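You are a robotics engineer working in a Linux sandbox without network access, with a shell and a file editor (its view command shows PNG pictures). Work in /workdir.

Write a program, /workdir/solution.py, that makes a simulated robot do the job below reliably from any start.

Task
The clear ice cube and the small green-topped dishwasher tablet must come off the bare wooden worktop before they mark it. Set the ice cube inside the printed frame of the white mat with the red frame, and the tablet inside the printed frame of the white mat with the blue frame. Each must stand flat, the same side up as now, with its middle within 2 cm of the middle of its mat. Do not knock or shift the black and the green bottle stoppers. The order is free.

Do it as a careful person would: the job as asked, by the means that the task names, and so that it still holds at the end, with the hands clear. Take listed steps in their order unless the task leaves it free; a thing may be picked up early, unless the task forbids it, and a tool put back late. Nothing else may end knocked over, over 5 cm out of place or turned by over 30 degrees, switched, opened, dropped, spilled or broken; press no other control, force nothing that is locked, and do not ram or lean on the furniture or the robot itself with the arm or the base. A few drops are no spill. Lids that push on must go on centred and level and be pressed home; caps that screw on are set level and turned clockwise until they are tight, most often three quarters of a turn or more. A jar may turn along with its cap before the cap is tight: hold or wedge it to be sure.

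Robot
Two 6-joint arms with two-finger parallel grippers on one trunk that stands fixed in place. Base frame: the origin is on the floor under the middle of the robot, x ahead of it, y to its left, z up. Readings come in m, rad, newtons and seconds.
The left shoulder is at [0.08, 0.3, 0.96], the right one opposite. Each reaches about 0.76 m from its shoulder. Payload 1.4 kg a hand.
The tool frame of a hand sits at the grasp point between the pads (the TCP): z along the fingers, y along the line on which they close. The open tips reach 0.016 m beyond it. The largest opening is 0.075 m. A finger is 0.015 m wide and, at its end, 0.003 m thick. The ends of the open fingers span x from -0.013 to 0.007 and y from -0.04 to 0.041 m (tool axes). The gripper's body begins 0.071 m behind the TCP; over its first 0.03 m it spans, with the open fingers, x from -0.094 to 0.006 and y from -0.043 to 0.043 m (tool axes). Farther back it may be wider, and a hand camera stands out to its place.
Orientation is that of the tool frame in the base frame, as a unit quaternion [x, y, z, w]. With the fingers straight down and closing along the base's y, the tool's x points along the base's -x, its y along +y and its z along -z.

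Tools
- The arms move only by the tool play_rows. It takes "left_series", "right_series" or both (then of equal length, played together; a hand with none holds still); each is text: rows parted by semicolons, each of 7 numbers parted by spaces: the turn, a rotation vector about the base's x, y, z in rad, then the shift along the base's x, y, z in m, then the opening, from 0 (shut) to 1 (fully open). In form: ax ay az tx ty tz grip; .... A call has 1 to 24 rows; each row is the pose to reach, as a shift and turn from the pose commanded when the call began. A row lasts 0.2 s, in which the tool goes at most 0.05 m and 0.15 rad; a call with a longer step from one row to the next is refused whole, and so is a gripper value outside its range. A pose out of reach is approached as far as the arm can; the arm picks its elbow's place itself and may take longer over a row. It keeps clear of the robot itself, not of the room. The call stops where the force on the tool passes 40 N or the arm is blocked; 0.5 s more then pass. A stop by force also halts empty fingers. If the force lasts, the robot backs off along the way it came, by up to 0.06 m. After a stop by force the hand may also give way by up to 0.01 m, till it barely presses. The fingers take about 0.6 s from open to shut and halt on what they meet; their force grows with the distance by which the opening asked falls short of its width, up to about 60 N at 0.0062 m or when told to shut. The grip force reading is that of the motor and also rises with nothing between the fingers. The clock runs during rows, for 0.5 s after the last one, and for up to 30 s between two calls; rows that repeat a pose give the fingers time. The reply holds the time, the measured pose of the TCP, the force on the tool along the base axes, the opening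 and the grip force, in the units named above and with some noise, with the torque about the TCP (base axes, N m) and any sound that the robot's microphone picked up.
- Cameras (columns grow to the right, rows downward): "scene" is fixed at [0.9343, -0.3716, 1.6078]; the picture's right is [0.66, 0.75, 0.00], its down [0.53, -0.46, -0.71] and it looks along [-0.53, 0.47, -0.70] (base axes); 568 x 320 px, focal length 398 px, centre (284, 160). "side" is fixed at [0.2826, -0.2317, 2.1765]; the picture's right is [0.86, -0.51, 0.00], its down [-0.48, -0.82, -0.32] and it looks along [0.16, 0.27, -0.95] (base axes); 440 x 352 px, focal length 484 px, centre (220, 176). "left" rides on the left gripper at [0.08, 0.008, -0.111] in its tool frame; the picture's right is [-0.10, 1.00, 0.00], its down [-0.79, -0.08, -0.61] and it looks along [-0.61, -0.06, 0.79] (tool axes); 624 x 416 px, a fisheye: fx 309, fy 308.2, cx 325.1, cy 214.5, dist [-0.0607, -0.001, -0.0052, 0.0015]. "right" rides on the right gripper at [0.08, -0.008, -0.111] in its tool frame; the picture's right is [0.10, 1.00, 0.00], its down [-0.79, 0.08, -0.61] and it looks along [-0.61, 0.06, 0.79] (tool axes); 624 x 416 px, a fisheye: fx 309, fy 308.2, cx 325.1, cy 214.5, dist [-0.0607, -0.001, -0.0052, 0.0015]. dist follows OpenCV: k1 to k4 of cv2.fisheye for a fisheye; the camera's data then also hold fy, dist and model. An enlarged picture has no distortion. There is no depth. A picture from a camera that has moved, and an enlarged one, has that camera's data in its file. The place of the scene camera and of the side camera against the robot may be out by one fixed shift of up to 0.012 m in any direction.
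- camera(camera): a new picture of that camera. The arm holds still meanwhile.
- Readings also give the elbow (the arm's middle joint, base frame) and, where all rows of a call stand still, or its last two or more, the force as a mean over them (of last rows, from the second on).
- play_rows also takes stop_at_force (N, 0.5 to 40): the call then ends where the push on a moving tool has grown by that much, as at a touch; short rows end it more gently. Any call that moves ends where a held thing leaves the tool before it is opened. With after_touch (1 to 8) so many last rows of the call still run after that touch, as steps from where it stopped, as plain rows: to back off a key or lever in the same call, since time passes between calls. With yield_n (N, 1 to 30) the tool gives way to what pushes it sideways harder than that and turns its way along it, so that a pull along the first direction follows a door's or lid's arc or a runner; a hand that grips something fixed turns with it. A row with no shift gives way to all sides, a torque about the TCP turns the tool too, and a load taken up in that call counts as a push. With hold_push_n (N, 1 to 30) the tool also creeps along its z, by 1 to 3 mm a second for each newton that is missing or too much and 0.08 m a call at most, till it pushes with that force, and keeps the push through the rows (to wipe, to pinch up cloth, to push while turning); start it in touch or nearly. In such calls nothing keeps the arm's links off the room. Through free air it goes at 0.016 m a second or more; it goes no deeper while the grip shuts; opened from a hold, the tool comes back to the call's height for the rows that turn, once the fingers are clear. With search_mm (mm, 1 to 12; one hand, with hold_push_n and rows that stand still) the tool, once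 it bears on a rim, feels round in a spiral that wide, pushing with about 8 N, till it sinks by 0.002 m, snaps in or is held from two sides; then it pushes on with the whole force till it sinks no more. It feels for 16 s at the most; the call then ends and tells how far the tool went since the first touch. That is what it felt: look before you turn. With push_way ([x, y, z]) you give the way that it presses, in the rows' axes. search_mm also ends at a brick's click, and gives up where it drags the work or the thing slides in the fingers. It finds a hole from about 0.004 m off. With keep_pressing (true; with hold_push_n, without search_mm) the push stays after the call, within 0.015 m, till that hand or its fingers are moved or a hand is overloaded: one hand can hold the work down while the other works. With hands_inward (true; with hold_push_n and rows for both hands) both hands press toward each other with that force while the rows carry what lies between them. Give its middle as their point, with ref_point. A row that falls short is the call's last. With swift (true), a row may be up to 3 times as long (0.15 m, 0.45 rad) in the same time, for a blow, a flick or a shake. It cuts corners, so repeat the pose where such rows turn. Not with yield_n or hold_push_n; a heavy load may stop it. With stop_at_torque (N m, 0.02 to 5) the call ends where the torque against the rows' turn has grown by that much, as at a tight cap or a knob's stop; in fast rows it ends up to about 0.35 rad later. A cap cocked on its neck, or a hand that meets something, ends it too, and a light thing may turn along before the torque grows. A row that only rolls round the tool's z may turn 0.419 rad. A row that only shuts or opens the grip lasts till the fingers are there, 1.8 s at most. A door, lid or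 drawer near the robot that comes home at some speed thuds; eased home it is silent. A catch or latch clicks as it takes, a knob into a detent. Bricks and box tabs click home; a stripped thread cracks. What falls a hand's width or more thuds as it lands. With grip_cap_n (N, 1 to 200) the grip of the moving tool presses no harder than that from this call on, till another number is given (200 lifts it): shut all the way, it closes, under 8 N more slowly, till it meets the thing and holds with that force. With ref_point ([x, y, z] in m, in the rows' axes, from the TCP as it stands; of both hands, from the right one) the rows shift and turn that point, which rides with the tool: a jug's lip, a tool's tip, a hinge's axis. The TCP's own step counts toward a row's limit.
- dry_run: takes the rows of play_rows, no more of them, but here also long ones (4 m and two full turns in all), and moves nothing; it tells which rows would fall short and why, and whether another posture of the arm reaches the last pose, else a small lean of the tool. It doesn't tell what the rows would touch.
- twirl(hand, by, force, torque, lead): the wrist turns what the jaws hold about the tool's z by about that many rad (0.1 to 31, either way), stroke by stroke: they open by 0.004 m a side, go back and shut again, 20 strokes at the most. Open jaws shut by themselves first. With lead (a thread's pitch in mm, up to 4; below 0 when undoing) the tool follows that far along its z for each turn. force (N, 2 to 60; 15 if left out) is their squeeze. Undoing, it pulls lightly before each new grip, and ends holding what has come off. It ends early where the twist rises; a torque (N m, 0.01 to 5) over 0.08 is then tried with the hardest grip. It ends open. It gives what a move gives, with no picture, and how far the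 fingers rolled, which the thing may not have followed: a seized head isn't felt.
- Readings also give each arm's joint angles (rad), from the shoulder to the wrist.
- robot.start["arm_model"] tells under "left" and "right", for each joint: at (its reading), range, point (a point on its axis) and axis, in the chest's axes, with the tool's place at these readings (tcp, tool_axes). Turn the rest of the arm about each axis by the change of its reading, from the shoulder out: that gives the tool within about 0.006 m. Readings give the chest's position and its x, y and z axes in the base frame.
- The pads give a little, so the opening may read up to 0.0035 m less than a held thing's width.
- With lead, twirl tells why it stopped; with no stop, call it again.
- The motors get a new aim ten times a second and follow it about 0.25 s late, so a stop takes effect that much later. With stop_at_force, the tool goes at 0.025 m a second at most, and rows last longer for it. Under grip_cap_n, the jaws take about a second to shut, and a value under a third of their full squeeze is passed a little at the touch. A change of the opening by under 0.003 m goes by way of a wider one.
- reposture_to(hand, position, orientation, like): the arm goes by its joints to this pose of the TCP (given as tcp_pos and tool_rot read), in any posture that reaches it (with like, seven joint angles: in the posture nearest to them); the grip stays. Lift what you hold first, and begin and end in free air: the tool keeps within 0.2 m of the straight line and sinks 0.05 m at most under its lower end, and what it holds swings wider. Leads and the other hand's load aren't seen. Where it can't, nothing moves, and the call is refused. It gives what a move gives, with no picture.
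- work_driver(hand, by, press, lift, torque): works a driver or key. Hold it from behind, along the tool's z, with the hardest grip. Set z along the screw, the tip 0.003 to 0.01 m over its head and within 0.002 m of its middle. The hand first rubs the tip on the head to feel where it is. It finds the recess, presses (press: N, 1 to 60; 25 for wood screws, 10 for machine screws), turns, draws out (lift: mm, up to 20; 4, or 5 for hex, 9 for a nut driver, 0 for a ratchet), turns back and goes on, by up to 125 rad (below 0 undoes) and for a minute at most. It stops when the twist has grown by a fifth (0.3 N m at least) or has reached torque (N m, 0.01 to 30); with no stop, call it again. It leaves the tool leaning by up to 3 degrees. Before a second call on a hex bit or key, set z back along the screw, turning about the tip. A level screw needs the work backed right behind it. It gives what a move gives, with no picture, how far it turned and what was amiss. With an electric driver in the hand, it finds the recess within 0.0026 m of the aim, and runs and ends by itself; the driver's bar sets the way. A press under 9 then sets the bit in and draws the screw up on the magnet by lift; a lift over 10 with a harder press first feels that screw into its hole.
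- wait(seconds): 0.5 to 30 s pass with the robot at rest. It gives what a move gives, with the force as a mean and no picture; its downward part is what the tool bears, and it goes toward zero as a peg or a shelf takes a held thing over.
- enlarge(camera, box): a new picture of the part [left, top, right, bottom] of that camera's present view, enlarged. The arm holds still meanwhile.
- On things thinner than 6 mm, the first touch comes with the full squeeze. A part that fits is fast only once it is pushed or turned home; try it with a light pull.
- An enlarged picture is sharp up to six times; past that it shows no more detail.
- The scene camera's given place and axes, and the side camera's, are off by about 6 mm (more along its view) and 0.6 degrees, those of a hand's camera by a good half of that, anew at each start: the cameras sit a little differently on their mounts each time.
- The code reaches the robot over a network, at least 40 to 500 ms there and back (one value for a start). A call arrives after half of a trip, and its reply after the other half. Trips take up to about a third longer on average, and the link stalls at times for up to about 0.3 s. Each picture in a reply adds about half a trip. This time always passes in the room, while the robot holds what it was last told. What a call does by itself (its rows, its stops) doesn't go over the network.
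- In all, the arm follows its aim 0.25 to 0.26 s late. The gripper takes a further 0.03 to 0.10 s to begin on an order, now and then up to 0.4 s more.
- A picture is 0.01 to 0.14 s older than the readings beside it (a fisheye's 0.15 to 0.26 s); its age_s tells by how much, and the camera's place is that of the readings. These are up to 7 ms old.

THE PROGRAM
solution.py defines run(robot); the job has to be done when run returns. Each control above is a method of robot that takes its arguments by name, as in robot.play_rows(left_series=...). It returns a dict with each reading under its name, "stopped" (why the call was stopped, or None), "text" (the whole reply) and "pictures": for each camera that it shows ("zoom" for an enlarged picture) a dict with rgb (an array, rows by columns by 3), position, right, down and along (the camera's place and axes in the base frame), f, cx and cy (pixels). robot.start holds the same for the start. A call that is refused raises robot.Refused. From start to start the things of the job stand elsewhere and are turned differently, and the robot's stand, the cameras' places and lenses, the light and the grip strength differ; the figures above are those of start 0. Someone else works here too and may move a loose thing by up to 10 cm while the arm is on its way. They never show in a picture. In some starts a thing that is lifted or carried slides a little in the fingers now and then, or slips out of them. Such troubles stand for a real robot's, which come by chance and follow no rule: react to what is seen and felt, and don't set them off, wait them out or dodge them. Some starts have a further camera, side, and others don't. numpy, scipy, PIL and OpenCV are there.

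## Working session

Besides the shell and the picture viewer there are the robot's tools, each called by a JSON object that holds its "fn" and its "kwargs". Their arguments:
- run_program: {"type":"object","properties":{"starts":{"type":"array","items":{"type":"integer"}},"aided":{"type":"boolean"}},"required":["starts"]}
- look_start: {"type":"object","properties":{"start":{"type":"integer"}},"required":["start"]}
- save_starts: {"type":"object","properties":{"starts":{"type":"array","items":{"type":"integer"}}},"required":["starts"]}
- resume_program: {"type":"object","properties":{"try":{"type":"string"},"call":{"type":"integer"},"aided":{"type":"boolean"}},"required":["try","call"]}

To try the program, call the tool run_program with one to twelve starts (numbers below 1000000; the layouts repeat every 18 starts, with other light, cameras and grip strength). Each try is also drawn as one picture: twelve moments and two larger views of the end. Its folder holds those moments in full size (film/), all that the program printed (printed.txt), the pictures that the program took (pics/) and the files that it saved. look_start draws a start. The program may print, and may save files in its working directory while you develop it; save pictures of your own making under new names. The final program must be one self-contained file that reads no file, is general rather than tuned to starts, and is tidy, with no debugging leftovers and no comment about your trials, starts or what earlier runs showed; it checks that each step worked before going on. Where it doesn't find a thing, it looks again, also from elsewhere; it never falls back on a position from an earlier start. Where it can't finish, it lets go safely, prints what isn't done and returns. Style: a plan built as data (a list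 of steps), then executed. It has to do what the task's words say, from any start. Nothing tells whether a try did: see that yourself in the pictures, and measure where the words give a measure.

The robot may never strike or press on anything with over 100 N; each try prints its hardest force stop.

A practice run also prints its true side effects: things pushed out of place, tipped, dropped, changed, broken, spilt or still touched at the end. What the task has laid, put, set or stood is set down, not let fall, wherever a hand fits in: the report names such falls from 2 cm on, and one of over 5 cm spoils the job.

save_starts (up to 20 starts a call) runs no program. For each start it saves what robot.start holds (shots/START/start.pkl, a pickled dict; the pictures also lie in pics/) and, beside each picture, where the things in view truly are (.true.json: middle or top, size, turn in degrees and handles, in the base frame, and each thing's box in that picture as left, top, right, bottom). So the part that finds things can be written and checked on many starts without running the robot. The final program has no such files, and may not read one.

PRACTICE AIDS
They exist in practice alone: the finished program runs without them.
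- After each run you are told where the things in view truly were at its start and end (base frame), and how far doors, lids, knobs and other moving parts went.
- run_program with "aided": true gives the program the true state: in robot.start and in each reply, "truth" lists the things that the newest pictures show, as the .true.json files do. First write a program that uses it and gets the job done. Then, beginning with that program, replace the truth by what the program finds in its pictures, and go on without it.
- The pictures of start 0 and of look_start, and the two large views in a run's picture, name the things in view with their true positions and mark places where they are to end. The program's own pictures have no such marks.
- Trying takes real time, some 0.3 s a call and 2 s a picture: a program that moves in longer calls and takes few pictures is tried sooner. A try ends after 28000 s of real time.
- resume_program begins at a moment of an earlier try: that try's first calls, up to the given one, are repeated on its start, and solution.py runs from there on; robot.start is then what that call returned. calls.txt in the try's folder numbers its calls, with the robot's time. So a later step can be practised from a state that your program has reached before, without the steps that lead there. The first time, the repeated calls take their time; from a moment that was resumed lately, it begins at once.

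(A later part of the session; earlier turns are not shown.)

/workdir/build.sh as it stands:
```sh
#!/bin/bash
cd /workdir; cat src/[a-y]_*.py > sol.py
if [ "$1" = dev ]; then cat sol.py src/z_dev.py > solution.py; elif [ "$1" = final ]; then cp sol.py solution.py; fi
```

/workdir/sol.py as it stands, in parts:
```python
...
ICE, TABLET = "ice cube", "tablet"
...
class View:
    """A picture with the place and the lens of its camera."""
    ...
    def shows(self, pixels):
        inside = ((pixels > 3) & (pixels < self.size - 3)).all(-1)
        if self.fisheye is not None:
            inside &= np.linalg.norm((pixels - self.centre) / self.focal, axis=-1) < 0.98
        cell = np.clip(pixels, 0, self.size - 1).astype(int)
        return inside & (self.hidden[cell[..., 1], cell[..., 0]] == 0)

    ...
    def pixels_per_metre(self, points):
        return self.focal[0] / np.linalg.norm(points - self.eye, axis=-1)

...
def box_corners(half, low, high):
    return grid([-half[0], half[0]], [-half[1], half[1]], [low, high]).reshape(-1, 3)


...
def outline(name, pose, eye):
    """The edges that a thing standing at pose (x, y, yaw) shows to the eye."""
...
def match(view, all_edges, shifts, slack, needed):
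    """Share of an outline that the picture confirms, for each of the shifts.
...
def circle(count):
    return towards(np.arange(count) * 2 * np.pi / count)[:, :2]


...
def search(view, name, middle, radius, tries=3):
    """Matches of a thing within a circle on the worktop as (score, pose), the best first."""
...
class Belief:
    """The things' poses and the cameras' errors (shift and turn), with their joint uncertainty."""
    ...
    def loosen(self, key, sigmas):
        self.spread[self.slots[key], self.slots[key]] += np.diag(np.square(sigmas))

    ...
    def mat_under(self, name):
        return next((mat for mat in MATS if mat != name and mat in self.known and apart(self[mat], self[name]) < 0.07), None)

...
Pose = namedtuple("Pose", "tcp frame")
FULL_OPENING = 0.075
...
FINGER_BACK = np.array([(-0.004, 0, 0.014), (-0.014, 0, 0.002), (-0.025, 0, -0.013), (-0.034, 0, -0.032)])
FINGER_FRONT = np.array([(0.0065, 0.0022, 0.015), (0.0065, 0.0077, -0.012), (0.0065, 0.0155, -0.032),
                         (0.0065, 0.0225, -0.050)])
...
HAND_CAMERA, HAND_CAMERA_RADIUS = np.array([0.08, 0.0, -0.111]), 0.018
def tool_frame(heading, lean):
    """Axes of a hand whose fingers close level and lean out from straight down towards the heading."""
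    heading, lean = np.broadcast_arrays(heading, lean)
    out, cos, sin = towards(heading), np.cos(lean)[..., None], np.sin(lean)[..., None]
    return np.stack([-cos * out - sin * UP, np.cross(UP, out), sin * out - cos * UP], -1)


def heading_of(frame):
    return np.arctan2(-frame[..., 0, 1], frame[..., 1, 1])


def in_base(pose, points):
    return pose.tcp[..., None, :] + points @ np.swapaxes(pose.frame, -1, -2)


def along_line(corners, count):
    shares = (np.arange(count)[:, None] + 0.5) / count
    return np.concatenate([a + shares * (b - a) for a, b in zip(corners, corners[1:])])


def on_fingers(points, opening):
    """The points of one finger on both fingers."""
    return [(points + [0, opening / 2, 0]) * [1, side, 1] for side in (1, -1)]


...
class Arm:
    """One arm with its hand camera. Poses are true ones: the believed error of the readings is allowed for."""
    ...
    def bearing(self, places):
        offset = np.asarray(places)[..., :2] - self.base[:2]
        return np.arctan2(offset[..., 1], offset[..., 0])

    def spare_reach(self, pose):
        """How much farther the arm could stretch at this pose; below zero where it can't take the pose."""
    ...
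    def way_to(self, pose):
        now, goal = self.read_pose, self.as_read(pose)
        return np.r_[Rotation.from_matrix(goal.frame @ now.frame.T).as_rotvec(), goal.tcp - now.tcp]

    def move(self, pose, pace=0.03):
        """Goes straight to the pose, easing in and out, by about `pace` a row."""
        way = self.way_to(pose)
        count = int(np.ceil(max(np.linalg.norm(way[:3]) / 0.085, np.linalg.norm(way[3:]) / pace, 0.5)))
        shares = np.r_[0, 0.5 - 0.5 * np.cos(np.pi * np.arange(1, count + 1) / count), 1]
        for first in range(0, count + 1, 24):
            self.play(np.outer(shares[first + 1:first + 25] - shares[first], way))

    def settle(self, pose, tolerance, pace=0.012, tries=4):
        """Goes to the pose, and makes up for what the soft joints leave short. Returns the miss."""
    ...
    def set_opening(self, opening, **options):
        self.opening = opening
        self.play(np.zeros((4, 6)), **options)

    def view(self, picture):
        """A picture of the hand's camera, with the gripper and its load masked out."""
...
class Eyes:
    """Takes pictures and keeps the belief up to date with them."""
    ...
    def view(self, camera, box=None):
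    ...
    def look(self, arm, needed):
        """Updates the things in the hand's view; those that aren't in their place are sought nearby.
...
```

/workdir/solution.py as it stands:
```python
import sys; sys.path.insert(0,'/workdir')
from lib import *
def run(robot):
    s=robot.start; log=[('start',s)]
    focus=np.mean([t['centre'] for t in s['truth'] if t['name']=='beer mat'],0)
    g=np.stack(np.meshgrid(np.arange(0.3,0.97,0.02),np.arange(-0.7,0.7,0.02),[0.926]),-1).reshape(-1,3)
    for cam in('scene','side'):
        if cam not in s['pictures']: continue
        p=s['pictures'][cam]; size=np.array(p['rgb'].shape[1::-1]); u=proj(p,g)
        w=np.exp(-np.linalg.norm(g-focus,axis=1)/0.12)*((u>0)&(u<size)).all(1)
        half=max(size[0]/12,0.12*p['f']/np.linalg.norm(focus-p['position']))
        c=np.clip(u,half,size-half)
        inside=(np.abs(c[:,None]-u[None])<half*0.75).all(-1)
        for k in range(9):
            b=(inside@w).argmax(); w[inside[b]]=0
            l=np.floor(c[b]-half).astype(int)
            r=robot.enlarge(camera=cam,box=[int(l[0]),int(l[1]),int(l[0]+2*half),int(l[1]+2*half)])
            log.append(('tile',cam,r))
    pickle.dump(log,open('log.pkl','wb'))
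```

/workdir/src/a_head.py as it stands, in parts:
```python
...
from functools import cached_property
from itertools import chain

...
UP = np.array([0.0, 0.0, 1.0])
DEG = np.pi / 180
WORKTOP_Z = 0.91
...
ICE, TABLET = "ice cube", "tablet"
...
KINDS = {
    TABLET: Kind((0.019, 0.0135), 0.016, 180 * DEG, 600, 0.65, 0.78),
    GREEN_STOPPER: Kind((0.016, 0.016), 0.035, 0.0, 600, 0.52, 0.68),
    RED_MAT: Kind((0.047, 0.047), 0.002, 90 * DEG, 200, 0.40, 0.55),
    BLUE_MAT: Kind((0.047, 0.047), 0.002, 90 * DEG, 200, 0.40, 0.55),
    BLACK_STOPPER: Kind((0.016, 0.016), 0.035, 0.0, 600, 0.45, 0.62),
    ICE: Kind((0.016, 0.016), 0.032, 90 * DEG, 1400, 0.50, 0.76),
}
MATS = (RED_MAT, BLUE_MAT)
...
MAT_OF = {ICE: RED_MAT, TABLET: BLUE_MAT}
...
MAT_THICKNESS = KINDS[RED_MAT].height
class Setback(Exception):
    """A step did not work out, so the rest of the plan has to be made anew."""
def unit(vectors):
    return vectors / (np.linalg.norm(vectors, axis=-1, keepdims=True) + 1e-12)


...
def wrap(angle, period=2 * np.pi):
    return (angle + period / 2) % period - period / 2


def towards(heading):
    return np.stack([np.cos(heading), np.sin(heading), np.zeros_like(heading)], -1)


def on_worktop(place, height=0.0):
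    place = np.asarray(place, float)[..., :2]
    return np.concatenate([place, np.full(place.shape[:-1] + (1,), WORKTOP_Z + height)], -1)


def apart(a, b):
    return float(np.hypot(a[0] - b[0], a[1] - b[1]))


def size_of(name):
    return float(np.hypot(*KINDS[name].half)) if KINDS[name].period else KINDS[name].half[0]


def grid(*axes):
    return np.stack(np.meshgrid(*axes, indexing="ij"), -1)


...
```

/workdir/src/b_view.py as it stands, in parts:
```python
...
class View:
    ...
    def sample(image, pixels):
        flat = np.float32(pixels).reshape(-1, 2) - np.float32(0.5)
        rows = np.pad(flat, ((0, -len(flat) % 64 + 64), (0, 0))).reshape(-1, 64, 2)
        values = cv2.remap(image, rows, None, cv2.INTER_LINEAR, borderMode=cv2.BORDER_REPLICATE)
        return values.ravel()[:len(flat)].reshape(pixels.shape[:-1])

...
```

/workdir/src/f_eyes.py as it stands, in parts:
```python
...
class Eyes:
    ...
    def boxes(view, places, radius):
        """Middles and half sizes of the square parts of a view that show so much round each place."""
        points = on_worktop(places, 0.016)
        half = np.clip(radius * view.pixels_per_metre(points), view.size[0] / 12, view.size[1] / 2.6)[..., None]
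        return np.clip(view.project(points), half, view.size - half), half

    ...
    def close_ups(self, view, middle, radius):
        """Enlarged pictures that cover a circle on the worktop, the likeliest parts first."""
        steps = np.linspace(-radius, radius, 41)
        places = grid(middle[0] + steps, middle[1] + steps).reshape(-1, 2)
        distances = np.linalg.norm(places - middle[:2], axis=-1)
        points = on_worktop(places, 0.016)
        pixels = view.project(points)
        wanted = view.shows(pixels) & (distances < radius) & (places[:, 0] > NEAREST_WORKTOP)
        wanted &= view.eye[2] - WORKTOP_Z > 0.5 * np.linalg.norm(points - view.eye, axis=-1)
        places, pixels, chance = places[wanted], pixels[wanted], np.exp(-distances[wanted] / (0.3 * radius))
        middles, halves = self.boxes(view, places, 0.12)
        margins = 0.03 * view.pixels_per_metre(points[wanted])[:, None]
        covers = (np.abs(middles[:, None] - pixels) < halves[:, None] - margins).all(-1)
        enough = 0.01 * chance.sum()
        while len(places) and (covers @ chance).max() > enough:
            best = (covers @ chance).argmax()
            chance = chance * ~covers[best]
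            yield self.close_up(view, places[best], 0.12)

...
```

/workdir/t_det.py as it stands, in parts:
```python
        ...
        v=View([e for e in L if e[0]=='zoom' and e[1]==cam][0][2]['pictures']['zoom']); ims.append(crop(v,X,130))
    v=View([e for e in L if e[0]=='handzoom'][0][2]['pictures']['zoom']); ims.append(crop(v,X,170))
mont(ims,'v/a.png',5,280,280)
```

```bash
cd /workdir; sed -i 's/200, 0.40, 0.55/200, 0.42, 0.68/' src/a_head.py
cat > src/g_plan.py <<'E'


# ---------------------------------------------------------------- choosing grips and routes

# The hand's lean, the height of its TCP over the thing's foot, and how far the thing's middle is ahead of it.
Grip = namedtuple("Grip", "lean height ahead")
# Where a thing is to go: onto a mat, or to a spot (x, y, yaw) where the other hand takes it over.
Goal = namedtuple("Goal", "mat spot")
# `twist` is the hand's heading against the thing's yaw.
Choice = namedtuple("Choice", "cost grip twist opening")
Load = namedtuple("Load", "name grip opening width corners origin")
QUARTERS = np.arange(4) * np.pi / 2
LOW_CARRY, HIGH_CARRY = 0.018, 0.047
FINGER_HULL = np.r_[FINGER_FRONT, along_line(FINGER_FRONT, 1), FINGER_BACK[:3] + FINGER_FRONT[:3] * [0, 1, 0]]
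HAND_BALLS = np.array([[*HAND_CAMERA, HAND_CAMERA_RADIUS + 0.004], [0.05, 0, -0.105, 0.016], [0.02, 0, -0.09, 0.016],
                       *([0.006, y, -0.063, 0.006] for y in np.linspace(-0.06, 0.06, 7))])


def grips_for(name):
    """The grips that keep the fingertips and the hand's camera off the worktop, with their costs."""
    options = []
    for lean in np.arange(30, 61, 2) * DEG:
        tips = 0.016 * np.cos(lean) + 0.007 * np.sin(lean)
        camera = HAND_CAMERA_RADIUS - HAND_CAMERA @ tool_frame(0.0, lean)[2]
        height = max(tips + KINDS[name].height / 5, camera + 0.004)
        share = (height - tips) / KINDS[name].height
        for extra in (0.0, 0.006) if share < 0.56 else ():
            cost = 0.3 * ((lean - 38 * DEG) / (15 * DEG)) ** 2 + 3 * (share - 0.2) + 120 * extra
            options.append((cost, Grip(lean, height, 0.007 * np.sin(lean) + extra)))
    return options


def hand_at(grip, places, headings, level=0.0):
    """Poses of a hand that holds a thing at these places, `level` above the worktop."""
    tcp = on_worktop(places, grip.height + level) - grip.ahead * towards(headings)
    return Pose(tcp, np.broadcast_to(tool_frame(headings, grip.lean), tcp.shape + (3,)))


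def raised(pose, height):
    """The pose lifted and drawn back a little, which needs no more reach."""
    return Pose(pose.tcp + height * (UP - 0.45 * towards(heading_of(pose.frame))), pose.frame)


def within_reach(arm, pose):
    for _ in range(3):
        lack = np.clip(0.003 - arm.spare_reach(pose), 0, 0.05)
        pose = Pose(pose.tcp - np.multiply(lack[..., None], towards(arm.bearing(pose.tcp))), pose.frame)
    return pose


def clearance(pose, opening, obstacles, load=None):
    """Least gap between the hand, with its load, and upright drums given as (x, y, radius, height)."""
    points = np.concatenate(on_fingers(FINGER_HULL, opening) + ([] if load is None else [load.corners]))
    balls = np.r_[np.c_[points, np.full(len(points), 0.002)], HAND_BALLS]
    middles, gap = in_base(pose, balls[:, :3]), np.ones(pose.tcp.shape[:-1])
    for x, y, radius, height in obstacles:
        beside = np.hypot(middles[..., 0] - x, middles[..., 1] - y) - radius
        gap = np.minimum(gap, (np.maximum(beside, middles[..., 2] - WORKTOP_Z - height) - balls[:, 3]).min(-1))
    return gap


def stance_cost(arm, pose, opening, obstacles):
    """How awkward it is to come down to a pose and leave it again; infinite where it can't be done."""
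    reach = np.minimum(arm.spare_reach(pose), arm.spare_reach(raised(pose, LOW_CARRY)) + 0.002)
    gap = np.min([clearance(raised(pose, height), opening, obstacles) for height in (0, 0.015, 0.03)], 0)
    swing = wrap(heading_of(pose.frame) - arm.bearing(pose.tcp))
    cost = np.clip(1 - reach / 0.025, 0, 1) ** 2 + 4 * np.clip(1 - gap / 0.025, 0, 1) ** 2 + 0.8 * swing ** 2
    return np.where((reach > 0.001) & (gap > 0.002) & (np.abs(swing) < 70 * DEG), cost, np.inf)


class Planner:
    """Chooses arms, grips and routes from what is believed now."""

    def __init__(self, belief, arms):
        self.belief, self.arms = belief, arms

    def obstacles(self, name):
        others = [other for other in self.belief.known if other != name and other not in MATS]
        return [(*self.belief[other][:2], size_of(other), KINDS[other].height + MAT_THICKNESS) for other in others]

    def over_worktop(self, places, margin):
        """Whether places lie among the things, where there is sure to be worktop."""
        rims = [self.belief[name][:2] + KINDS[name].half[1] * circle(12) for name in self.belief.known]
        hull = cv2.convexHull(np.float32(np.concatenate(rims)))
        return np.array([cv2.pointPolygonTest(hull, (float(x), float(y)), True) > margin for x, y in places])

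    def pick_pose(self, name, grip, twist):
        pose = self.belief[name]
        return hand_at(grip, pose, pose[2] + twist, MAT_THICKNESS if self.belief.mat_under(name) else 0.0)

    def pick_choice(self, arm, name, grip, obstacles):
        """The best way to take the thing with this grip; the closing fingers square it up if need be."""
        askew = np.array([0, -8, 8, -16, 16, -24, 24]) * DEG
        half, options = np.array(KINDS[name].half), []
        for quarter in QUARTERS:
            across = 2 * np.abs(towards(quarter + np.pi / 2)[:2]) @ half
            for room in (0.026, 0.016):
                opening = min(across + room, FULL_OPENING)
                costs = stance_cost(arm, self.pick_pose(name, grip, quarter + askew), opening, obstacles)
                costs += 0.07 * (askew / (8 * DEG)) ** 2 + 25 * (across - 2 * half[1])
                costs += 200 * np.maximum(0.024 - (opening - across - 2 * half[0] * np.abs(np.sin(askew))), 0) ** 1.2
                options.append(Choice(costs.min(), grip, quarter + askew[costs.argmin()], opening))
        return min(options, key=lambda choice: choice.cost)

    def place_choice(self, arm, goal, grip, opening, obstacles):
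        """Cost and heading of the best way to set a thing down with this grip."""
        if goal.mat:
            headings = arm.bearing(self.belief[goal.mat]) + np.arange(-66, 67, 6) * DEG
        else:
            headings = wrap(goal.spot[2] + QUARTERS)
        costs = stance_cost(arm, self.place_pose(goal, grip, headings), opening, obstacles)
        return costs.min(), headings[costs.argmin()]

    def place_pose(self, goal, grip, heading):
        if goal.mat:
            return hand_at(grip, self.belief[goal.mat], heading, MAT_THICKNESS)
        return hand_at(grip, goal.spot, heading)

    def choose(self, arm, name, goal):
        """The best grip with which this arm can both take the thing and set it down."""
        obstacles, options = self.obstacles(name), []
        for cost, grip in grips_for(name):
            choice = self.pick_choice(arm, name, grip, obstacles)
            if np.isfinite(choice.cost):
                cost += self.place_choice(arm, goal, grip, choice.opening, obstacles)[0]
            options.append(choice._replace(cost=choice.cost + cost))
        return min(options, key=lambda choice: choice.cost)

    def free_spots(self, name):
        steps = np.arange(-0.3, 0.31, 0.025)
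        spots = (self.belief[name][:2] + self.belief[MAT_OF[name]][:2]) / 2 + grid(steps, steps).reshape(-1, 2)
        for other in self.belief.known - {name}:
            spots = spots[np.linalg.norm(spots - self.belief[other][:2], axis=-1) > size_of(other) + 0.026]
        return spots[self.over_worktop(spots, 0.008)]

    def relays(self, name, goal):
        """Ways to move a thing in two goes, by a free spot on the worktop, as (cost, legs)."""
        spots, obstacles = self.free_spots(name), self.obstacles(name)
        headings = np.arange(-90, 90, 15) * DEG
        opening = 2 * KINDS[name].half[0] + 0.026
        firsts, seconds = [], []
        for arm in self.arms.values() if len(spots) else ():
            first = second = np.full((len(spots), 6), np.inf)
            for cost, grip in grips_for(name)[::2]:
                at_spot = cost + stance_cost(arm, hand_at(grip, spots[:, None], headings), opening, obstacles)
                at_spot = at_spot.reshape(-1, 2, 6).min(1)
                first = np.minimum(first, at_spot + self.pick_choice(arm, name, grip, obstacles).cost)
                second = np.minimum(second, at_spot + self.place_choice(arm, goal, grip, opening, obstacles)[0])
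            firsts.append((arm, first))
            seconds.append((arm, second))
        for (giver, first), (taker, second) in product(firsts, seconds):
            spot, heading = np.unravel_index(np.argmin(first + second), first.shape)
            stop = Goal(None, np.array([*spots[spot], headings[heading]]))
            yield np.min(first + second) + 2.0, [(giver, stop), (taker, goal)]

    def legs(self, name):
        """The cheapest way to get a thing onto its mat: its cost, and the arm and goal of each leg."""
        goal = Goal(MAT_OF[name], None)
        ways = [(self.choose(arm, name, goal).cost, [(arm, goal)]) for arm in self.arms.values()]
        if min(cost for cost, _ in ways) > 3.0:
            ways += self.relays(name, goal)
        return min(ways, key=lambda way: way[0])

    def route(self, arm, end):
        """Poses by which to carry the load to above its end pose: low and round what is in the way, or over it."""
        start, obstacles = arm.pose, self.obstacles(arm.load.name)
        shares = np.linspace(0, 1, 25)
        headings = heading_of(start.frame) + shares * wrap(heading_of(end.frame) - heading_of(start.frame))
        frames = tool_frame(headings, arm.load.grip.lean)
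        routes = []
        for lift, swerve in product((LOW_CARRY, HIGH_CARRY), np.arange(-0.09, 0.1, 0.03)):
            last = raised(end, lift).tcp
            first = np.array([*start.tcp[:2], last[2]])
            bow = swerve * np.sin(np.pi * shares)[:, None] * unit(np.cross(UP, last - first))
            poses = within_reach(arm, Pose(first + shares[:, None] * (last - first) + bow, frames))
            gaps = clearance(poses, arm.width, obstacles, arm.load)
            wanted = np.minimum(0.016 if lift == LOW_CARRY else 0.008, np.interp(shares, [0, 0.2, 0.8, 1], [gaps[0], 0.02, 0.02, gaps[-1]]))
            cost = 600 * np.max(wanted - gaps).clip(0) + 8 * abs(swerve) + 1.5 * (lift == HIGH_CARRY)
            cost += 3 * (abs(swerve) > 0.01 and not self.over_worktop(poses.tcp[:, :2], -0.015).all())
            routes.append((cost, poses))
        poses = min(routes, key=lambda route: route[0])[1]
        length = np.linalg.norm(np.diff(poses.tcp, axis=0), axis=-1).sum()
        stops = np.linspace(0, 24, int(length / 0.06) + 2).round().astype(int)
        return [Pose(poses.tcp[stop], poses.frame[stop]) for stop in stops]
E
cat > src/h_job.py <<'E'


# ---------------------------------------------------------------- the job

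Step = namedtuple("Step", "action arguments")
HOVER = 0.085
TRAVEL_Z = WORKTOP_Z + 0.09
GRIP_FORCE = 20
WELL_PLACED = 0.012


class Job:
    """Makes plans and carries out their steps."""

    def __init__(self, robot):
        self.belief = Belief()
        self.arms = {side: Arm(robot, side, self.belief) for side in ("left", "right")}
        self.eyes = Eyes(robot, self.belief, self.arms)
        self.planner = Planner(self.belief, self.arms)
        self.out, self.choice = set(), None

    def in_place(self, name):
        mat = MAT_OF[name]
        return {name, mat} <= self.belief.known and apart(self.belief[name], self.belief[mat]) < WELL_PLACED

    def plan(self):
        """The steps that remain to be done, as far as they can be known now."""
        if set(KINDS) - self.belief.known:
            return [Step(self.survey, ())]
        ways = {name: self.planner.legs(name) for name in MAT_OF if not self.in_place(name)}
        steps = []
        for name in sorted(ways, key=lambda name: ways[name][0] + (name == TABLET)):
            cost, legs = ways[name]
            for arm, goal in legs if np.isfinite(cost) else ():
                steps += [Step(action, (arm, name, goal))
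                          for action in (self.approach, self.pick_up, self.carry, self.set_down, self.inspect)]
        return steps

    def survey(self):
        self.eyes.survey(self.eyes.fixed)

    def rise(self, arm):
        """Lifts the hand to where it can travel over everything."""
        pose = arm.pose
        if pose.tcp[2] < TRAVEL_Z - 0.015:
            lift = TRAVEL_Z - pose.tcp[2]
            arm.move(Pose(pose.tcp + min(lift, 0.04) * UP - 0.01 * towards(heading_of(pose.frame)), pose.frame), 0.012)
            if lift > 0.05:
                arm.move(within_reach(arm, raised(arm.pose, TRAVEL_Z - arm.pose.tcp[2])))

    def park(self, arm):
        if arm in self.out:
            self.rise(arm)
            arm.move(Pose(np.array([arm.base[0] + 0.25, arm.base[1], TRAVEL_Z + 0.02]), tool_frame(0.0, 10 * DEG)))
            self.out.remove(arm)

    def bring_out(self, arm):
        for other in self.out - {arm}:
            self.park(other)
        self.out.add(arm)
        self.rise(arm)

    def approach(self, arm, name, goal):
        """Brings the open hand over the thing, and chooses the grip from what the hand's camera shows."""
        self.bring_out(arm)
        arm.opening, seen = FULL_OPENING, False
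        for _ in range(5):
            self.choice = self.planner.choose(arm, name, goal)
            if not np.isfinite(self.choice.cost):
                raise Setback(f"the {arm.side} arm can't move the {name}")
            hover = within_reach(arm, raised(self.planner.pick_pose(name, self.choice.grip, self.choice.twist), HOVER))
            if seen and np.linalg.norm(arm.way_to(hover)[3:]) < 0.04:
                return arm.move(hover)
            arm.move(hover)
            seen = name in self.eyes.look(arm, [name])
        self.eyes.mistakes.append((name, self.belief[name]))
        self.belief.known.discard(name)
        raise Setback(f"the hand's camera doesn't show the {name}")

    def pick_up(self, arm, name, goal):
        _, grip, twist, arm.opening = self.choice
        expected = self.belief[name]
        for lift in (KINDS[name].height + 0.012, 0.006):
            arm.settle(within_reach(arm, raised(self.planner.pick_pose(name, grip, twist), lift)), 0.004, tries=3)
            if name not in self.eyes.look(arm, [name]) or apart(self.belief[name], expected) > 0.015:
                raise Setback(f"the {name} is not where it was")
            pose = self.planner.pick_pose(name, grip, twist)
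            if clearance(pose, arm.opening, self.planner.obstacles(name)) < 0.001:
                raise Setback(f"something is in the way of the {name}")
        if arm.settle(pose, 0.0015, pace=0.005) > 0.006:
            raise Setback(f"the hand doesn't get down to the {name}")

        opening, pose, origin = arm.opening, arm.pose, self.belief[name]
        arm.set_opening(0.0, grip_cap_n=GRIP_FORCE)
        half, height = KINDS[name].half, KINDS[name].height
        quarter = np.round(twist / (np.pi / 2))
        length, width = half[::-1] if quarter % 2 else half
        if not -0.005 < arm.width - 2 * width < 0.003:
            arm.set_opening(opening)
            raise Setback(f"the fingers did not close squarely on the {name}")
        heading = heading_of(pose.frame)
        ahead = (on_worktop(origin) - pose.tcp) @ towards(heading)
        level = MAT_THICKNESS if self.belief.mat_under(name) else 0.0
        grip = Grip(np.arccos(-pose.frame[2, 2]), pose.tcp[2] - WORKTOP_Z - level, ahead)
        corners = (box_corners((length, width), 0, height) + [ahead, 0, -grip.height]) @ tool_frame(0.0, grip.lean)
        arm.load = Load(name, grip, opening, arm.width, corners, np.array([*origin[:2], heading]))
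        self.yaw_in_hand = -quarter * np.pi / 2
        arm.move(within_reach(arm, raised(arm.pose, LOW_CARRY)), 0.006)
        self.check_hold(arm)

    @staticmethod
    def check_hold(arm):
        if arm.width < arm.load.width - 0.006:
            raise Setback(f"the {arm.load.name} slipped out of the fingers")

    def end_pose(self, arm, goal):
        load = arm.load
        cost, heading = self.planner.place_choice(arm, goal, load.grip, load.opening, self.planner.obstacles(load.name))
        if not np.isfinite(cost):
            raise Setback(f"the {load.name} can't be set down as it is held")
        return self.planner.place_pose(goal, load.grip, heading)

    def carry(self, arm, name, goal):
        """Takes the load to just above its goal, and follows the mat if that has been moved."""
        for _ in range(4):
            end = self.end_pose(arm, goal)
            for pose in self.planner.route(arm, end):
                if np.abs(arm.way_to(pose)).max() > 0.005:
                    arm.move(pose, 0.016)
                    self.check_hold(arm)
            seen = self.eyes.look(arm, [goal.mat] if goal.mat else [])
            if not goal.mat or (goal.mat in seen and apart(self.end_pose(arm, goal).tcp, end.tcp) < 0.02):
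                return
        raise Setback(f"the hand's camera doesn't show the {goal.mat}")

    def set_down(self, arm, name, goal):
        load, pose = arm.load, self.end_pose(arm, goal)
        arm.settle(raised(pose, 0.008), 0.003, pace=0.008, tries=3)
        self.check_hold(arm)
        arm.settle(Pose(pose.tcp - 0.0015 * UP, pose.frame), 0.002, pace=0.004, tries=3)
        self.check_hold(arm)
        self.let_go(arm)

    def let_go(self, arm):
        load, pose = arm.load, arm.pose
        heading = heading_of(pose.frame)
        place = pose.tcp + load.grip.ahead * towards(heading)
        self.belief.place(load.name, [*place[:2], heading + self.yaw_in_hand], 0.005)
        arm.load = None
        arm.set_opening(load.opening)

    def inspect(self, arm, name, goal):
        """Lifts the hand off the thing and checks that it stands where it should."""
        self.rise(arm)
        if name not in self.eyes.look(arm, [name]):
            raise Setback(f"the {name} is not seen where it was set down")
        if goal.mat and not self.in_place(name):
            raise Setback(f"the {name} is off the middle of its mat")

    def recover(self):
        for arm in self.out:
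            if arm.load is not None:
                name = arm.load.name
                self.let_go(arm)
                self.belief.loosen(name, [0.02, 0.02, 30 * DEG])
                self.rise(arm)
                self.eyes.look(arm, [name])


def run(robot):
    job = Job(robot)
    for _ in range(8):
        plan = job.plan()
        if not plan:
            break
        try:
            for step in plan:
                step.action(*step.arguments)
        except Setback as setback:
            print(f"Planning anew: {setback}.")
            job.recover()
    for arm in list(job.out):
        job.park(arm)
    for name in MAT_OF:
        if not job.in_place(name):
            print(f"Not done: the {name} is not on the {MAT_OF[name]}.")
E
sed -i 's/^from itertools import chain/from itertools import chain, product/' src/a_head.py
cat > src/z_dev.py <<'E'


# ================================================================ development wrapper
import pickle as _pickle, copy as _copy, time as _time, traceback as _tb
_LOG = open("dev.txt", "w"); _LOOKS = []
def _p(*a):
    print(*a, file=_LOG); _LOG.flush()
def _f(v, k=1e3, d=1): return "[" + " ".join(f"{x*k:.{d}f}" for x in np.ravel(v)) + "]"
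def _wrap(cls, name, after=None, before=None):
    old = getattr(cls, name)
    def new(self, *a, **k):
        if before: before(self, *a, **k)
        r = old(self, *a, **k)
        if after: after(self, r, *a, **k)
        return r
    new.__name__ = name
    setattr(cls, name, new)
class _Robot:
    def __init__(s, robot, side):
        s.r = robot; s.start = dict(robot.start); s.Refused = robot.Refused; s.truth = robot.start.get("truth"); s.calls = []; s.t = 0
        if not side: s.start["pictures"] = {k: v for k, v in robot.start["pictures"].items() if k != "side"}
    def __getattr__(s, n):
        def call(**k):
            r = getattr(s.r, n)(**k); s.calls.append((n, k, r)); s.truth = r.get("truth") or s.truth; s.t = r.get("time", s.t)
            return r
        return call
def _err(b, name):
    tr = [t for t in (_R.truth or []) if t["name"].split()[-1] == name.split()[-1]]
    if not tr: return _f(b[name][:2], 1e3, 0) + f"{b[name][2]/DEG:.0f}"
    t = min(tr, key=lambda t: apart(t["centre"], b[name])); per = KINDS[name].period
    return _f(b[name][:2] - t["centre"][:2]) + (f"{wrap(b[name][2]-t['yaw']*DEG, per)/DEG:.0f}" if per else "")
_old_fuse = Belief.fuse
def _fuse(self, view, name, seen, least):
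    ok = _old_fuse(self, view, name, seen, least)
    sc = match(view, outline(name, self[name], view.eye), np.zeros((1, 3)), 0.6, 0.45)[0]
    _LOOKS.append((len(_R.calls) - 1, view.camera, name, ok, self[name], view.eye.copy(), view.axes.copy(), view.size.copy(), view.focal.copy()))
    _BUF.append(f"{name[:5]}{'' if ok else '!REJ'}{'*' if least == 0 else ''} {sc:.2f} {_err(self, name)}")
    return ok
Belief.fuse = _fuse; _BUF = []
def _flush(tag):
    _p(f"    {tag} #{len(_R.calls)}: " + "; ".join(_BUF)); _BUF.clear()
_wrap(Belief, "track", after=lambda s, r, view, name: r or _BUF.append(f"{name[:5]} MISSED"))
_wrap(Eyes, "look", after=lambda s, r, arm, *a: _flush(f"look e={_f(s.belief[arm.side][:3])}{_f(s.belief[arm.side][3:], 1/DEG)}"),
      before=lambda s, arm, *a: _STATES.append((len(_R.calls), _copy.deepcopy(s.belief), arm.side, arm.readings, arm.load, arm.mount_error, arm.mount_score, a)))
_STATES = []
_wrap(Eyes, "survey", after=lambda s, r, *a: _flush("survey"))
_wrap(Arm, "check_mount", after=lambda s, r, *a: _p(f"    mount {_f(s.mount_error)} {s.mount_score:.2f}"))
_wrap(Arm, "move", after=lambda s, r, pose, *a, **k: _p(f"      t{_R.t:.0f} move->{_f(pose.tcp - [0, 0, WORKTOP_Z], 1e3, 0)} miss {_f(s.way_to(pose)[3:])}{_f(s.way_to(pose)[:3], 1/DEG)} F{_f(s.readings[s.side+'_ft_force'], 1, 0)} w{s.width*1e3:.1f} {s.readings['stopped'] or ''}"))
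_wrap(Arm, "set_opening", after=lambda s, r, *a, **k: _p(f"      grip w{s.width*1e3:.1f} f{s.readings[s.side+'_gripper_force']} z{(s.pose.tcp[2]-WORKTOP_Z)*1e3:.1f} F{_f(s.readings[s.side+'_ft_force'], 1, 0)}"))
for _n in [n for n, v in vars(Job).items() if callable(v) and not n.startswith("_") and n in ("approach", "pick_up", "carry", "set_down", "inspect", "recover", "park", "survey", "draw_mat", "return_mat", "look_out", "review")]:
    _wrap(Job, _n, before=lambda s, *a, _n=_n, **k: _p(f"{_n} {[getattr(x, 'side', x if isinstance(x, str) else '') for x in a]}" + (f" cost {s.choice.cost:.2f} lean {s.choice.grip.lean/DEG:.0f} h {s.choice.grip.height*1e3:.0f} ah {s.choice.grip.ahead*1e3:.0f} tw {s.choice.twist/DEG:.0f} op {s.choice.opening*1e3:.0f}" if _n == "pick_up" else "")))
_old_init = Setback.__init__
def _sb(self, *a): _old_init(self, *a); _p("SETBACK", *a)
Setback.__init__ = _sb
_run = run
def run(robot):
    global _R
    _R = _Robot(robot, side=_SIDE(robot)); t = _time.process_time()
    try:
        _run(_R)
    except Exception:
        _p(_tb.format_exc()); raise
    finally:
        _p(f"END t={_R.t} calls={len(_R.calls)} cpu={_time.process_time()-t:.0f}")
        plain = lambda b: (b.slots, b.mean, b.spread, b.known)
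        _pickle.dump(dict(start=_R.start, calls=_R.calls, looks=_LOOKS, states=[(s[0], plain(s[1]), s[2], s[3], s[4] and [tuple(x) if isinstance(x, tuple) else x for x in s[4]], *s[5:]) for s in _STATES]), open("log.pkl", "wb"))
def _SIDE(robot):
    return int(round(robot.start["pictures"]["scene"]["f"] * 10)) % 2 == 0
E
./build.sh dev; cat > t_plan.py <<'E'
from sol import *
import pickle,time,sys
LAY=pickle.load(open('layouts.pkl','rb'))
class R: pass
for n in map(int,sys.argv[1:]) if sys.argv[1:] else range(18):
    r=R(); r.start=pickle.load(open(f'shots/{n}/start.pkl','rb')); j=Job(r)
    for k,v in LAY[n].items(): j.belief.place(k,v,0.001)
    out=[]; t=time.time()
    for name in MAT_OF:
        cost,legs=j.planner.legs(name); s=f'{name[:3]} {cost:.1f}'
        for arm,goal in legs if np.isfinite(cost) else ():
            c=j.planner.choose(arm,name,goal); ob=j.planner.obstacles(name); p=j.planner.pick_pose(name,c.grip,c.twist); pc,h=j.planner.place_choice(arm,goal,c.grip,c.opening,ob); q=j.planner.place_pose(goal,c.grip,h)
            s+=f' {arm.side[0]} l{c.grip.lean/DEG:.0f} ah{c.grip.ahead*1e3:.0f} tw{c.twist/DEG:.0f} op{c.opening*1e3:.0f} r{arm.spare_reach(p)*1e3:.0f}/{arm.spare_reach(q)*1e3:.0f} g{clearance(p,c.opening,ob)*1e3:.0f}/{clearance(q,c.opening,ob)*1e3:.0f}'
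            if goal.spot is not None: s+=' via '+str(goal.spot[:2].round(2)); j.belief.place(name,goal.spot,0.001)
        j.belief.place(name,LAY[n][name],0.001)
        out.append(s)
    print(n,' | '.join(out),'%.1fs'%(time.time()-t))
E
python3 t_plan.py
```

```text
0 ice 0.2 l l40 ah4 tw0 op58 r28/130 g30/111 | tab 1.5 l l52 ah6 tw180 op53 r105/2 g29/19 0.9s
1 ice 0.0 r l36 ah4 tw180 op58 r108/23 g26/150 | tab 0.3 r l38 ah4 tw180 op53 r209/50 g107/39 1.0s
2 ice 0.0 l l38 ah4 tw180 op58 r132/103 g125/134 | tab 0.8 r l48 ah5 tw98 op64 r21/48 g24/190 1.0s
3 ice inf | tab 6.2 l l50 ah5 tw278 op64 r16/24 g9/49 via [0.63 0.02] r l52 ah6 tw90 op64 r15/52 g102/158 2.1s
4 ice 0.2 l l38 ah4 tw270 op58 r33/129 g68/191 | tab 0.4 r l46 ah5 tw270 op64 r70/23 g93/99 1.0s
5 ice 0.4 l l38 ah4 tw270 op58 r99/121 g83/146 | tab 0.1 r l48 ah5 tw180 op53 r93/25 g40/161 0.9s
6 ice 0.8 l l54 ah6 tw188 op58 r18/96 g60/134 | tab 0.4 r l48 ah5 tw270 op64 r64/27 g83/90 0.8s
7 ice 0.2 l l38 ah4 tw180 op58 r87/91 g111/78 | tab 0.3 r l40 ah4 tw180 op53 r28/68 g48/126 0.7s
8 ice 0.0 r l36 ah4 tw270 op58 r104/83 g36/28 | tab 0.3 r l38 ah4 tw90 op64 r194/157 g77/47 0.7s
9 ice 0.4 l l48 ah5 tw270 op58 r26/50 g59/154 | tab 0.4 r l38 ah4 tw90 op64 r72/61 g86/101 0.7s
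10 ice 0.0 r l44 ah5 tw90 op58 r25/48 g33/62 | tab 0.6 r l38 ah4 tw270 op64 r138/29 g144/25 0.8s
11 ice 2.3 l l54 ah6 tw-8 op58 r3/153 g19/28 | tab 0.4 l l44 ah5 tw0 op53 r106/27 g128/89 0.8s
12 ice 0.2 l l50 ah5 tw180 op58 r26/58 g36/234 | tab 0.5 r l40 ah4 tw180 op53 r32/26 g17/88 0.8s
13 ice 0.3 l l46 ah5 tw270 op58 r21/180 g96/197 | tab 1.1 r l52 ah6 tw0 op53 r178/8 g164/38 0.7s
14 ice 0.5 r l44 ah5 tw82 op58 r25/58 g25/42 | tab 0.3 r l38 ah4 tw180 op53 r89/98 g57/68 0.7s
15 ice 0.3 l l42 ah5 tw90 op58 r25/56 g64/132 | tab 0.1 r l46 ah5 tw0 op53 r110/21 g104/41 0.7s
16 ice 0.0 l l38 ah4 tw90 op58 r37/97 g26/70 | tab 2.0 r l48 ah5 tw8 op53 r47/167 g10/104 0.8s
17 ice 0.6 r l50 ah5 tw98 op58 r37/25 g20/107 | tab 0.5 r l38 ah4 tw270 op64 r105/105 g90/102 0.7s
```

{"fn": "run_program", "kwargs": {"starts": [0,1], "aided": true}}

```text
start 0: the program ran to its end; ended at 46 s after 113 calls; force stops 0; side effects: none; picture: runs/008_start0/film.png
truly, at the start (base frame, m): ice cube middle [0.557, -0.002, 0.926], turned -4.0 degrees; beer mat middle [0.543, 0.287, 0.911], turned 108.0 degrees; dishwasher tablet middle [0.582, 0.11, 0.918], turned -177.0 degrees; beer mat middle [0.594, -0.117, 0.911], turned -91.0 degrees; bottle stopper middle [0.65, 0.099, 0.927], turned -69.0 degrees; bottle stopper middle [0.612, 0.014, 0.927], turned 109.0 degrees; top left service counter drawer middle [0.722, 0.089, 0.779], slid to -0.0 (shut 0.0, open 0.475)
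truly, at the end (base frame, m): ice cube middle [0.557, -0.002, 0.926], turned -4.0 degrees; beer mat middle [0.543, 0.287, 0.911], turned 108.0 degrees; dishwasher tablet middle [0.582, 0.11, 0.918], turned -177.0 degrees; beer mat middle [0.594, -0.117, 0.911], turned -91.0 degrees; bottle stopper middle [0.65, 0.099, 0.927], turned -69.0 degrees; bottle stopper middle [0.612, 0.014, 0.927], turned 109.0 degrees; top left service counter drawer middle [0.722, 0.089, 0.779], slid to -0.0 (shut 0.0, open 0.475)
truly, parts that move: top left service counter drawer slides from 0 (shut) to 475 (open) mm: -0 at the start, -0 to -0 on the way, -0 at the end
Not done: the ice cube is not on the red-framed mat.
Not done: the tablet is not on the blue-framed mat.

start 1: the program ran to its end; ended at 33 s after 104 calls; force stops 0; side effects: none; picture: runs/008_start1/film.png
truly, at the start (base frame, m): ice cube middle [0.455, -0.011, 0.926], turned -143.0 degrees; beer mat middle [0.398, 0.175, 0.911], turned 97.0 degrees; dishwasher tablet middle [0.369, -0.123, 0.918], turned -117.0 degrees; beer mat middle [0.587, -0.098, 0.911], turned -51.0 degrees; bottle stopper middle [0.617, -0.014, 0.927], turned -96.0 degrees; bottle stopper middle [0.691, -0.162, 0.927], turned 37.0 degrees; paper bag middle [0.57, 0.58, 1.025]
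truly, at the end (base frame, m): ice cube middle [0.455, -0.011, 0.926], turned -143.0 degrees; beer mat middle [0.398, 0.175, 0.911], turned 97.0 degrees; dishwasher tablet middle [0.369, -0.123, 0.918], turned -117.0 degrees; beer mat middle [0.587, -0.098, 0.911], turned -51.0 degrees; bottle stopper middle [0.617, -0.014, 0.927], turned -96.0 degrees; bottle stopper middle [0.691, -0.162, 0.927], turned 37.0 degrees; paper bag middle [0.57, 0.58, 1.025]
Not done: the ice cube is not on the red-framed mat.
Not done: the tablet is not on the blue-framed mat.
```

```bash
cd /workdir; head -20 runs/008_start0/dev.txt; head -8 runs/008_start1/dev.txt
```

```text
survey []
    survey #15: red-f* 0.99 [-3.5 -0.3]0; blue-* 0.98 [-5.3 0.7]-0; table* 0.95 [-4.2 1.2]-0; green* 0.94 [-4.2 1.1]; black* 0.89 [-2.7 0.1]
survey []
    survey #29: 
survey []
    survey #43: 
survey []
    survey #57: 
survey []
    survey #71: 
survey []
    survey #85: 
survey []
    survey #99: 
survey []
    survey #113: 
END t=0 calls=113 cpu=9
survey []
    survey #13: red-f* 0.84 [3.3 -9.5]0; blue-* 0.95 [0.2 -7.6]0; black* 0.96 [1.3 -8.4]; green* 0.98 [2.2 -6.7]; table* 0.92 [3.9 -5.0]-1
survey []
    survey #26: 
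survey []
    survey #39: 
survey []
    survey #52: 
```

```bash
cd /workdir; python3 - <<'E'
from sol import *
import pickle
L=pickle.load(open('runs/008_start0/log.pkl','rb'))
for n,k,r in L['calls'][:9]:
    p=list(r['pictures'].values())[0]; v=View(p,'scene')
    print(n,k,p['rgb'].shape,round(p['f']),v.pixels_per_metre(on_worktop([.57,.08])).round(),[(round(float(s),2),q.round(3)) for s,q in search(v,ICE,np.array([.57,.08]),.55)])
E
```

```text
Traceback (most recent call last):
  File "<stdin>", line 6, in <module>
  File "/workdir/sol.py", line 364, in search
    blobs = blob_map(view, name, cells, cell)
  File "/workdir/sol.py", line 327, in blob_map
    samples = view.sample(smooth, rings(view, name, cells, radii))
  File "/workdir/sol.py", line 115, in sample
    values = cv2.remap(image, rows, None, cv2.INTER_LINEAR, borderMode=cv2.BORDER_REPLICATE)
cv2.error: OpenCV(4.12.0) /io/opencv/modules/imgproc/src/imgwarp.cpp:1713: error: (-215:Assertion failed) dst.cols < SHRT_MAX && dst.rows < SHRT_MAX && src.cols < SHRT_MAX && src.rows < SHRT_MAX in function 'remap'
```

```bash
cd /workdir; python3 - <<'E'
s=open('src/b_view.py').read()
s=s.replace("rows = np.pad(flat, ((0, -len(flat) % 64 + 64), (0, 0))).reshape(-1, 64, 2)","width = int(np.sqrt(len(flat))) + 1\n        rows = np.pad(flat, ((0, width * width - len(flat)), (0, 0))).reshape(width, width, 2)")
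open('src/b_view.py','w').write(s)
E
./build.sh dev; python3 - <<'E'
from sol import *
import pickle
L=pickle.load(open('runs/008_start0/log.pkl','rb'))
for n,k,r in L['calls'][2:9]:
    p=list(r['pictures'].values())[0]; v=View(p,'scene')
    print(n,k,p['rgb'].shape,round(p['f']),v.pixels_per_metre(on_worktop([.57,.08])).round(),[(round(float(s),2),q.round(3)) for s,q in search(v,ICE,np.array([.57,.08]),.55)])
E
```

```text
enlarge {'camera': 'scene', 'box': [275, 139, 381, 245]} (320, 568, 3) 1202 1324.0 [(0.88, array([0.549, 0.002, 1.51 ])), (0.27, array([0.658, 0.169, 1.239])), (0.24, array([0.666, 0.26 , 0.75 ]))]
enlarge {'camera': 'scene', 'box': [193, 146, 302, 255]} (320, 568, 3) 1169 1288.0 [(0.86, array([0.549, 0.002, 1.51 ])), (0.44, array([0.584, 0.081, 0.105])), (0.29, array([ 0.533, -0.137,  1.274]))]
enlarge {'camera': 'scene', 'box': [349, 149, 454, 254]} (320, 568, 3) 1213 1337.0 [(0.35, array([0.584, 0.081, 0.   ])), (0.34, array([0.836, 0.219, 1.335])), (0.23, array([0.664, 0.263, 1.475]))]
enlarge {'camera': 'scene', 'box': [300, 79, 394, 174]} (320, 568, 3) 1341 1477.0 [(0.37, array([0.396, 0.463, 0.559]))]
enlarge {'camera': 'scene', 'box': [277, 193, 404, 320]} (320, 568, 3) 1003 1105.0 [(0.85, array([0.549, 0.002, 1.44 ])), (0.38, array([0.659, 0.173, 1.274])), (0.28, array([ 0.659, -0.038,  0.   ]))]
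enlarge {'camera': 'scene', 'box': [224, 89, 319, 184]} (320, 568, 3) 1341 1477.0 [(0.18, array([0.49 , 0.163, 1.274]))]
enlarge {'camera': 'scene', 'box': [368, 82, 462, 177]} (320, 568, 3) 1341 1477.0 [(0.32, array([0.695, 0.373, 0.192]))]
```

```bash
cd /workdir; python3 - <<'E'
from data import *
for d in ('runs/007_start18','runs/007_start20','runs/006_start0'):
  L=load(d); s=L[0][1]
  for e in [L[1],L[2],L[11]]+[e for e in L if e[0] in('zoom','handzoom')]:
    if 'zoom' in e[2].get('pictures',{}):
        p=e[2]['pictures']['zoom']; print(d[-6:],e[0],e[1],p['rgb'].shape,p['f'],s['pictures'][e[1]]['f'],s['pictures'][e[1]]['rgb'].shape,e[2]['text'][:150].replace('\n','|'))
L=pickle.load(open('runs/008_start0/log.pkl','rb'))
print(L['calls'][2][2]['text'])
E
```

```text
tart18 tile scene (320, 568, 3) 1125.4 439.6 (320, 568, 3) 2.56 times; it has an f, cx and cy of its own
tart18 tile scene (320, 568, 3) 1125.4 439.6 (320, 568, 3) 2.56 times; it has an f, cx and cy of its own
tart18 tile side (352, 440, 3) 1442.0 446.5 (352, 440, 3) 3.23 times; it has an f, cx and cy of its own
tart20 tile scene (320, 568, 3) 1246.4 366.1 (320, 568, 3) 3.40 times; it has an f, cx and cy of its own
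tart20 tile scene (320, 568, 3) 1246.4 366.1 (320, 568, 3) 3.40 times; it has an f, cx and cy of its own
tart20 tile side (352, 440, 3) 1431.4 410.7 (352, 440, 3) 3.49 times; it has an f, cx and cy of its own
start0 tile scene (320, 568, 3) 674.0 398.1 (320, 568, 3) 1.69 times; it has an f, cx and cy of its own
start0 tile scene (320, 568, 3) 674.0 398.1 (320, 568, 3) 1.69 times; it has an f, cx and cy of its own
start0 tile side (352, 440, 3) 1165.8 483.6 (352, 440, 3) 2.41 times; it has an f, cx and cy of its own
start0 zoom scene (320, 568, 3) 2403.3 398.1 (320, 568, 3) 6.04 times; it has an f, cx and cy of its own
start0 zoom side (352, 440, 3) 2914.6 483.6 (352, 440, 3) 6.03 times; it has an f, cx and cy of its own
start0 handzoom right (624, 624, 3) 701.2 309.0 (416, 624, 3) 2.27 times; it has an f, cx and cy of its own
start0 handzoom right (624, 624, 3) 789.0 309.0 (416, 624, 3) 2.55 times; it has an f, cx and cy of its own
3.02 times; it has an f, cx and cy of its own
```

```bash
cd /workdir; python3 - <<'E'
s=open('src/f_eyes.py').read()
s=s.replace('''half sizes of the square parts of a view that show so much round each place''','''half sizes of the parts of a view that show so much round each place''')
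s=s.replace('''half = np.clip(radius * view.pixels_per_metre(points), view.size[0] / 12, view.size[1] / 2.6)[..., None]
''','''half = np.clip(radius * view.pixels_per_metre(points) / view.size[1], 1 / 12, 0.35)[..., None] * view.size
''').replace("places, 0.12)","places, 0.1)").replace("places[best], 0.12)","places[best], 0.1)")
open('src/f_eyes.py','w').write(s)
E
sed -i 's/90 \* DEG, 1400/90 * DEG, 1000/' src/a_head.py; ./build.sh dev
```

```text
(no output)
```

{"fn": "run_program", "kwargs": {"starts": [1], "aided": true}}

```text
start 1: the program ran to its end; ended at 145 s after 145 calls; force stops 0; side effects: none; picture: runs/009_start1/film.png
truly, at the start (base frame, m): ice cube middle [0.455, -0.011, 0.926], turned -143.0 degrees; beer mat middle [0.398, 0.175, 0.911], turned 97.0 degrees; dishwasher tablet middle [0.369, -0.123, 0.918], turned -117.0 degrees; beer mat middle [0.587, -0.098, 0.911], turned -51.0 degrees; bottle stopper middle [0.617, -0.014, 0.927], turned -96.0 degrees; bottle stopper middle [0.691, -0.162, 0.927], turned 37.0 degrees; paper bag middle [0.57, 0.58, 1.025]
truly, at the end (base frame, m): ice cube middle [0.425, 0.134, 0.928], turned -132.0 degrees; beer mat middle [0.398, 0.175, 0.911], turned 97.0 degrees; dishwasher tablet middle [0.369, -0.123, 0.918], turned -117.0 degrees; beer mat middle [0.587, -0.098, 0.911], turned -51.0 degrees; bottle stopper middle [0.617, -0.014, 0.927], turned -96.0 degrees; bottle stopper middle [0.691, -0.162, 0.927], turned 37.0 degrees; paper bag middle [0.57, 0.58, 1.025]
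truly, parts that move: top left service counter drawer slides from 0 (shut) to 475 (open) mm: -0 at the start, -0 to -0 on the way, -0 at the end; second left service counter drawer slides from 0 (shut) to 475 (open) mm: 0 at the start, 0 to 0 on the way, 0 at the end; spray bottle trigger turns from 0 (shut) to 20 (open) degrees: -0 at the start, -0 to -0 on the way, -0 at the end; third left service counter drawer slides from 0 (shut) to 475 (open) mm: 0 at the start, 0 to 0 on the way, 0 at the end
Planning anew: the ice cube is not where it was.
Planning anew: the right arm was stopped: stopped in row 5 (right hand): the held thing left the tool; the commanded pose is now the measured one.
Planning anew: the ice cube is not where it was.
Planning anew: the ice cube is not where it was.
Planning anew: the ice cube is not where it was.
Planning anew: the right arm was stopped: stopped in row 4 (right hand): the held thing left the tool; the commanded pose is now the measured one.
Planning anew: the ice cube is not where it was.
Not done: the ice cube is not on the red-framed mat.
Not done: the tablet is not on the blue-framed mat.
```

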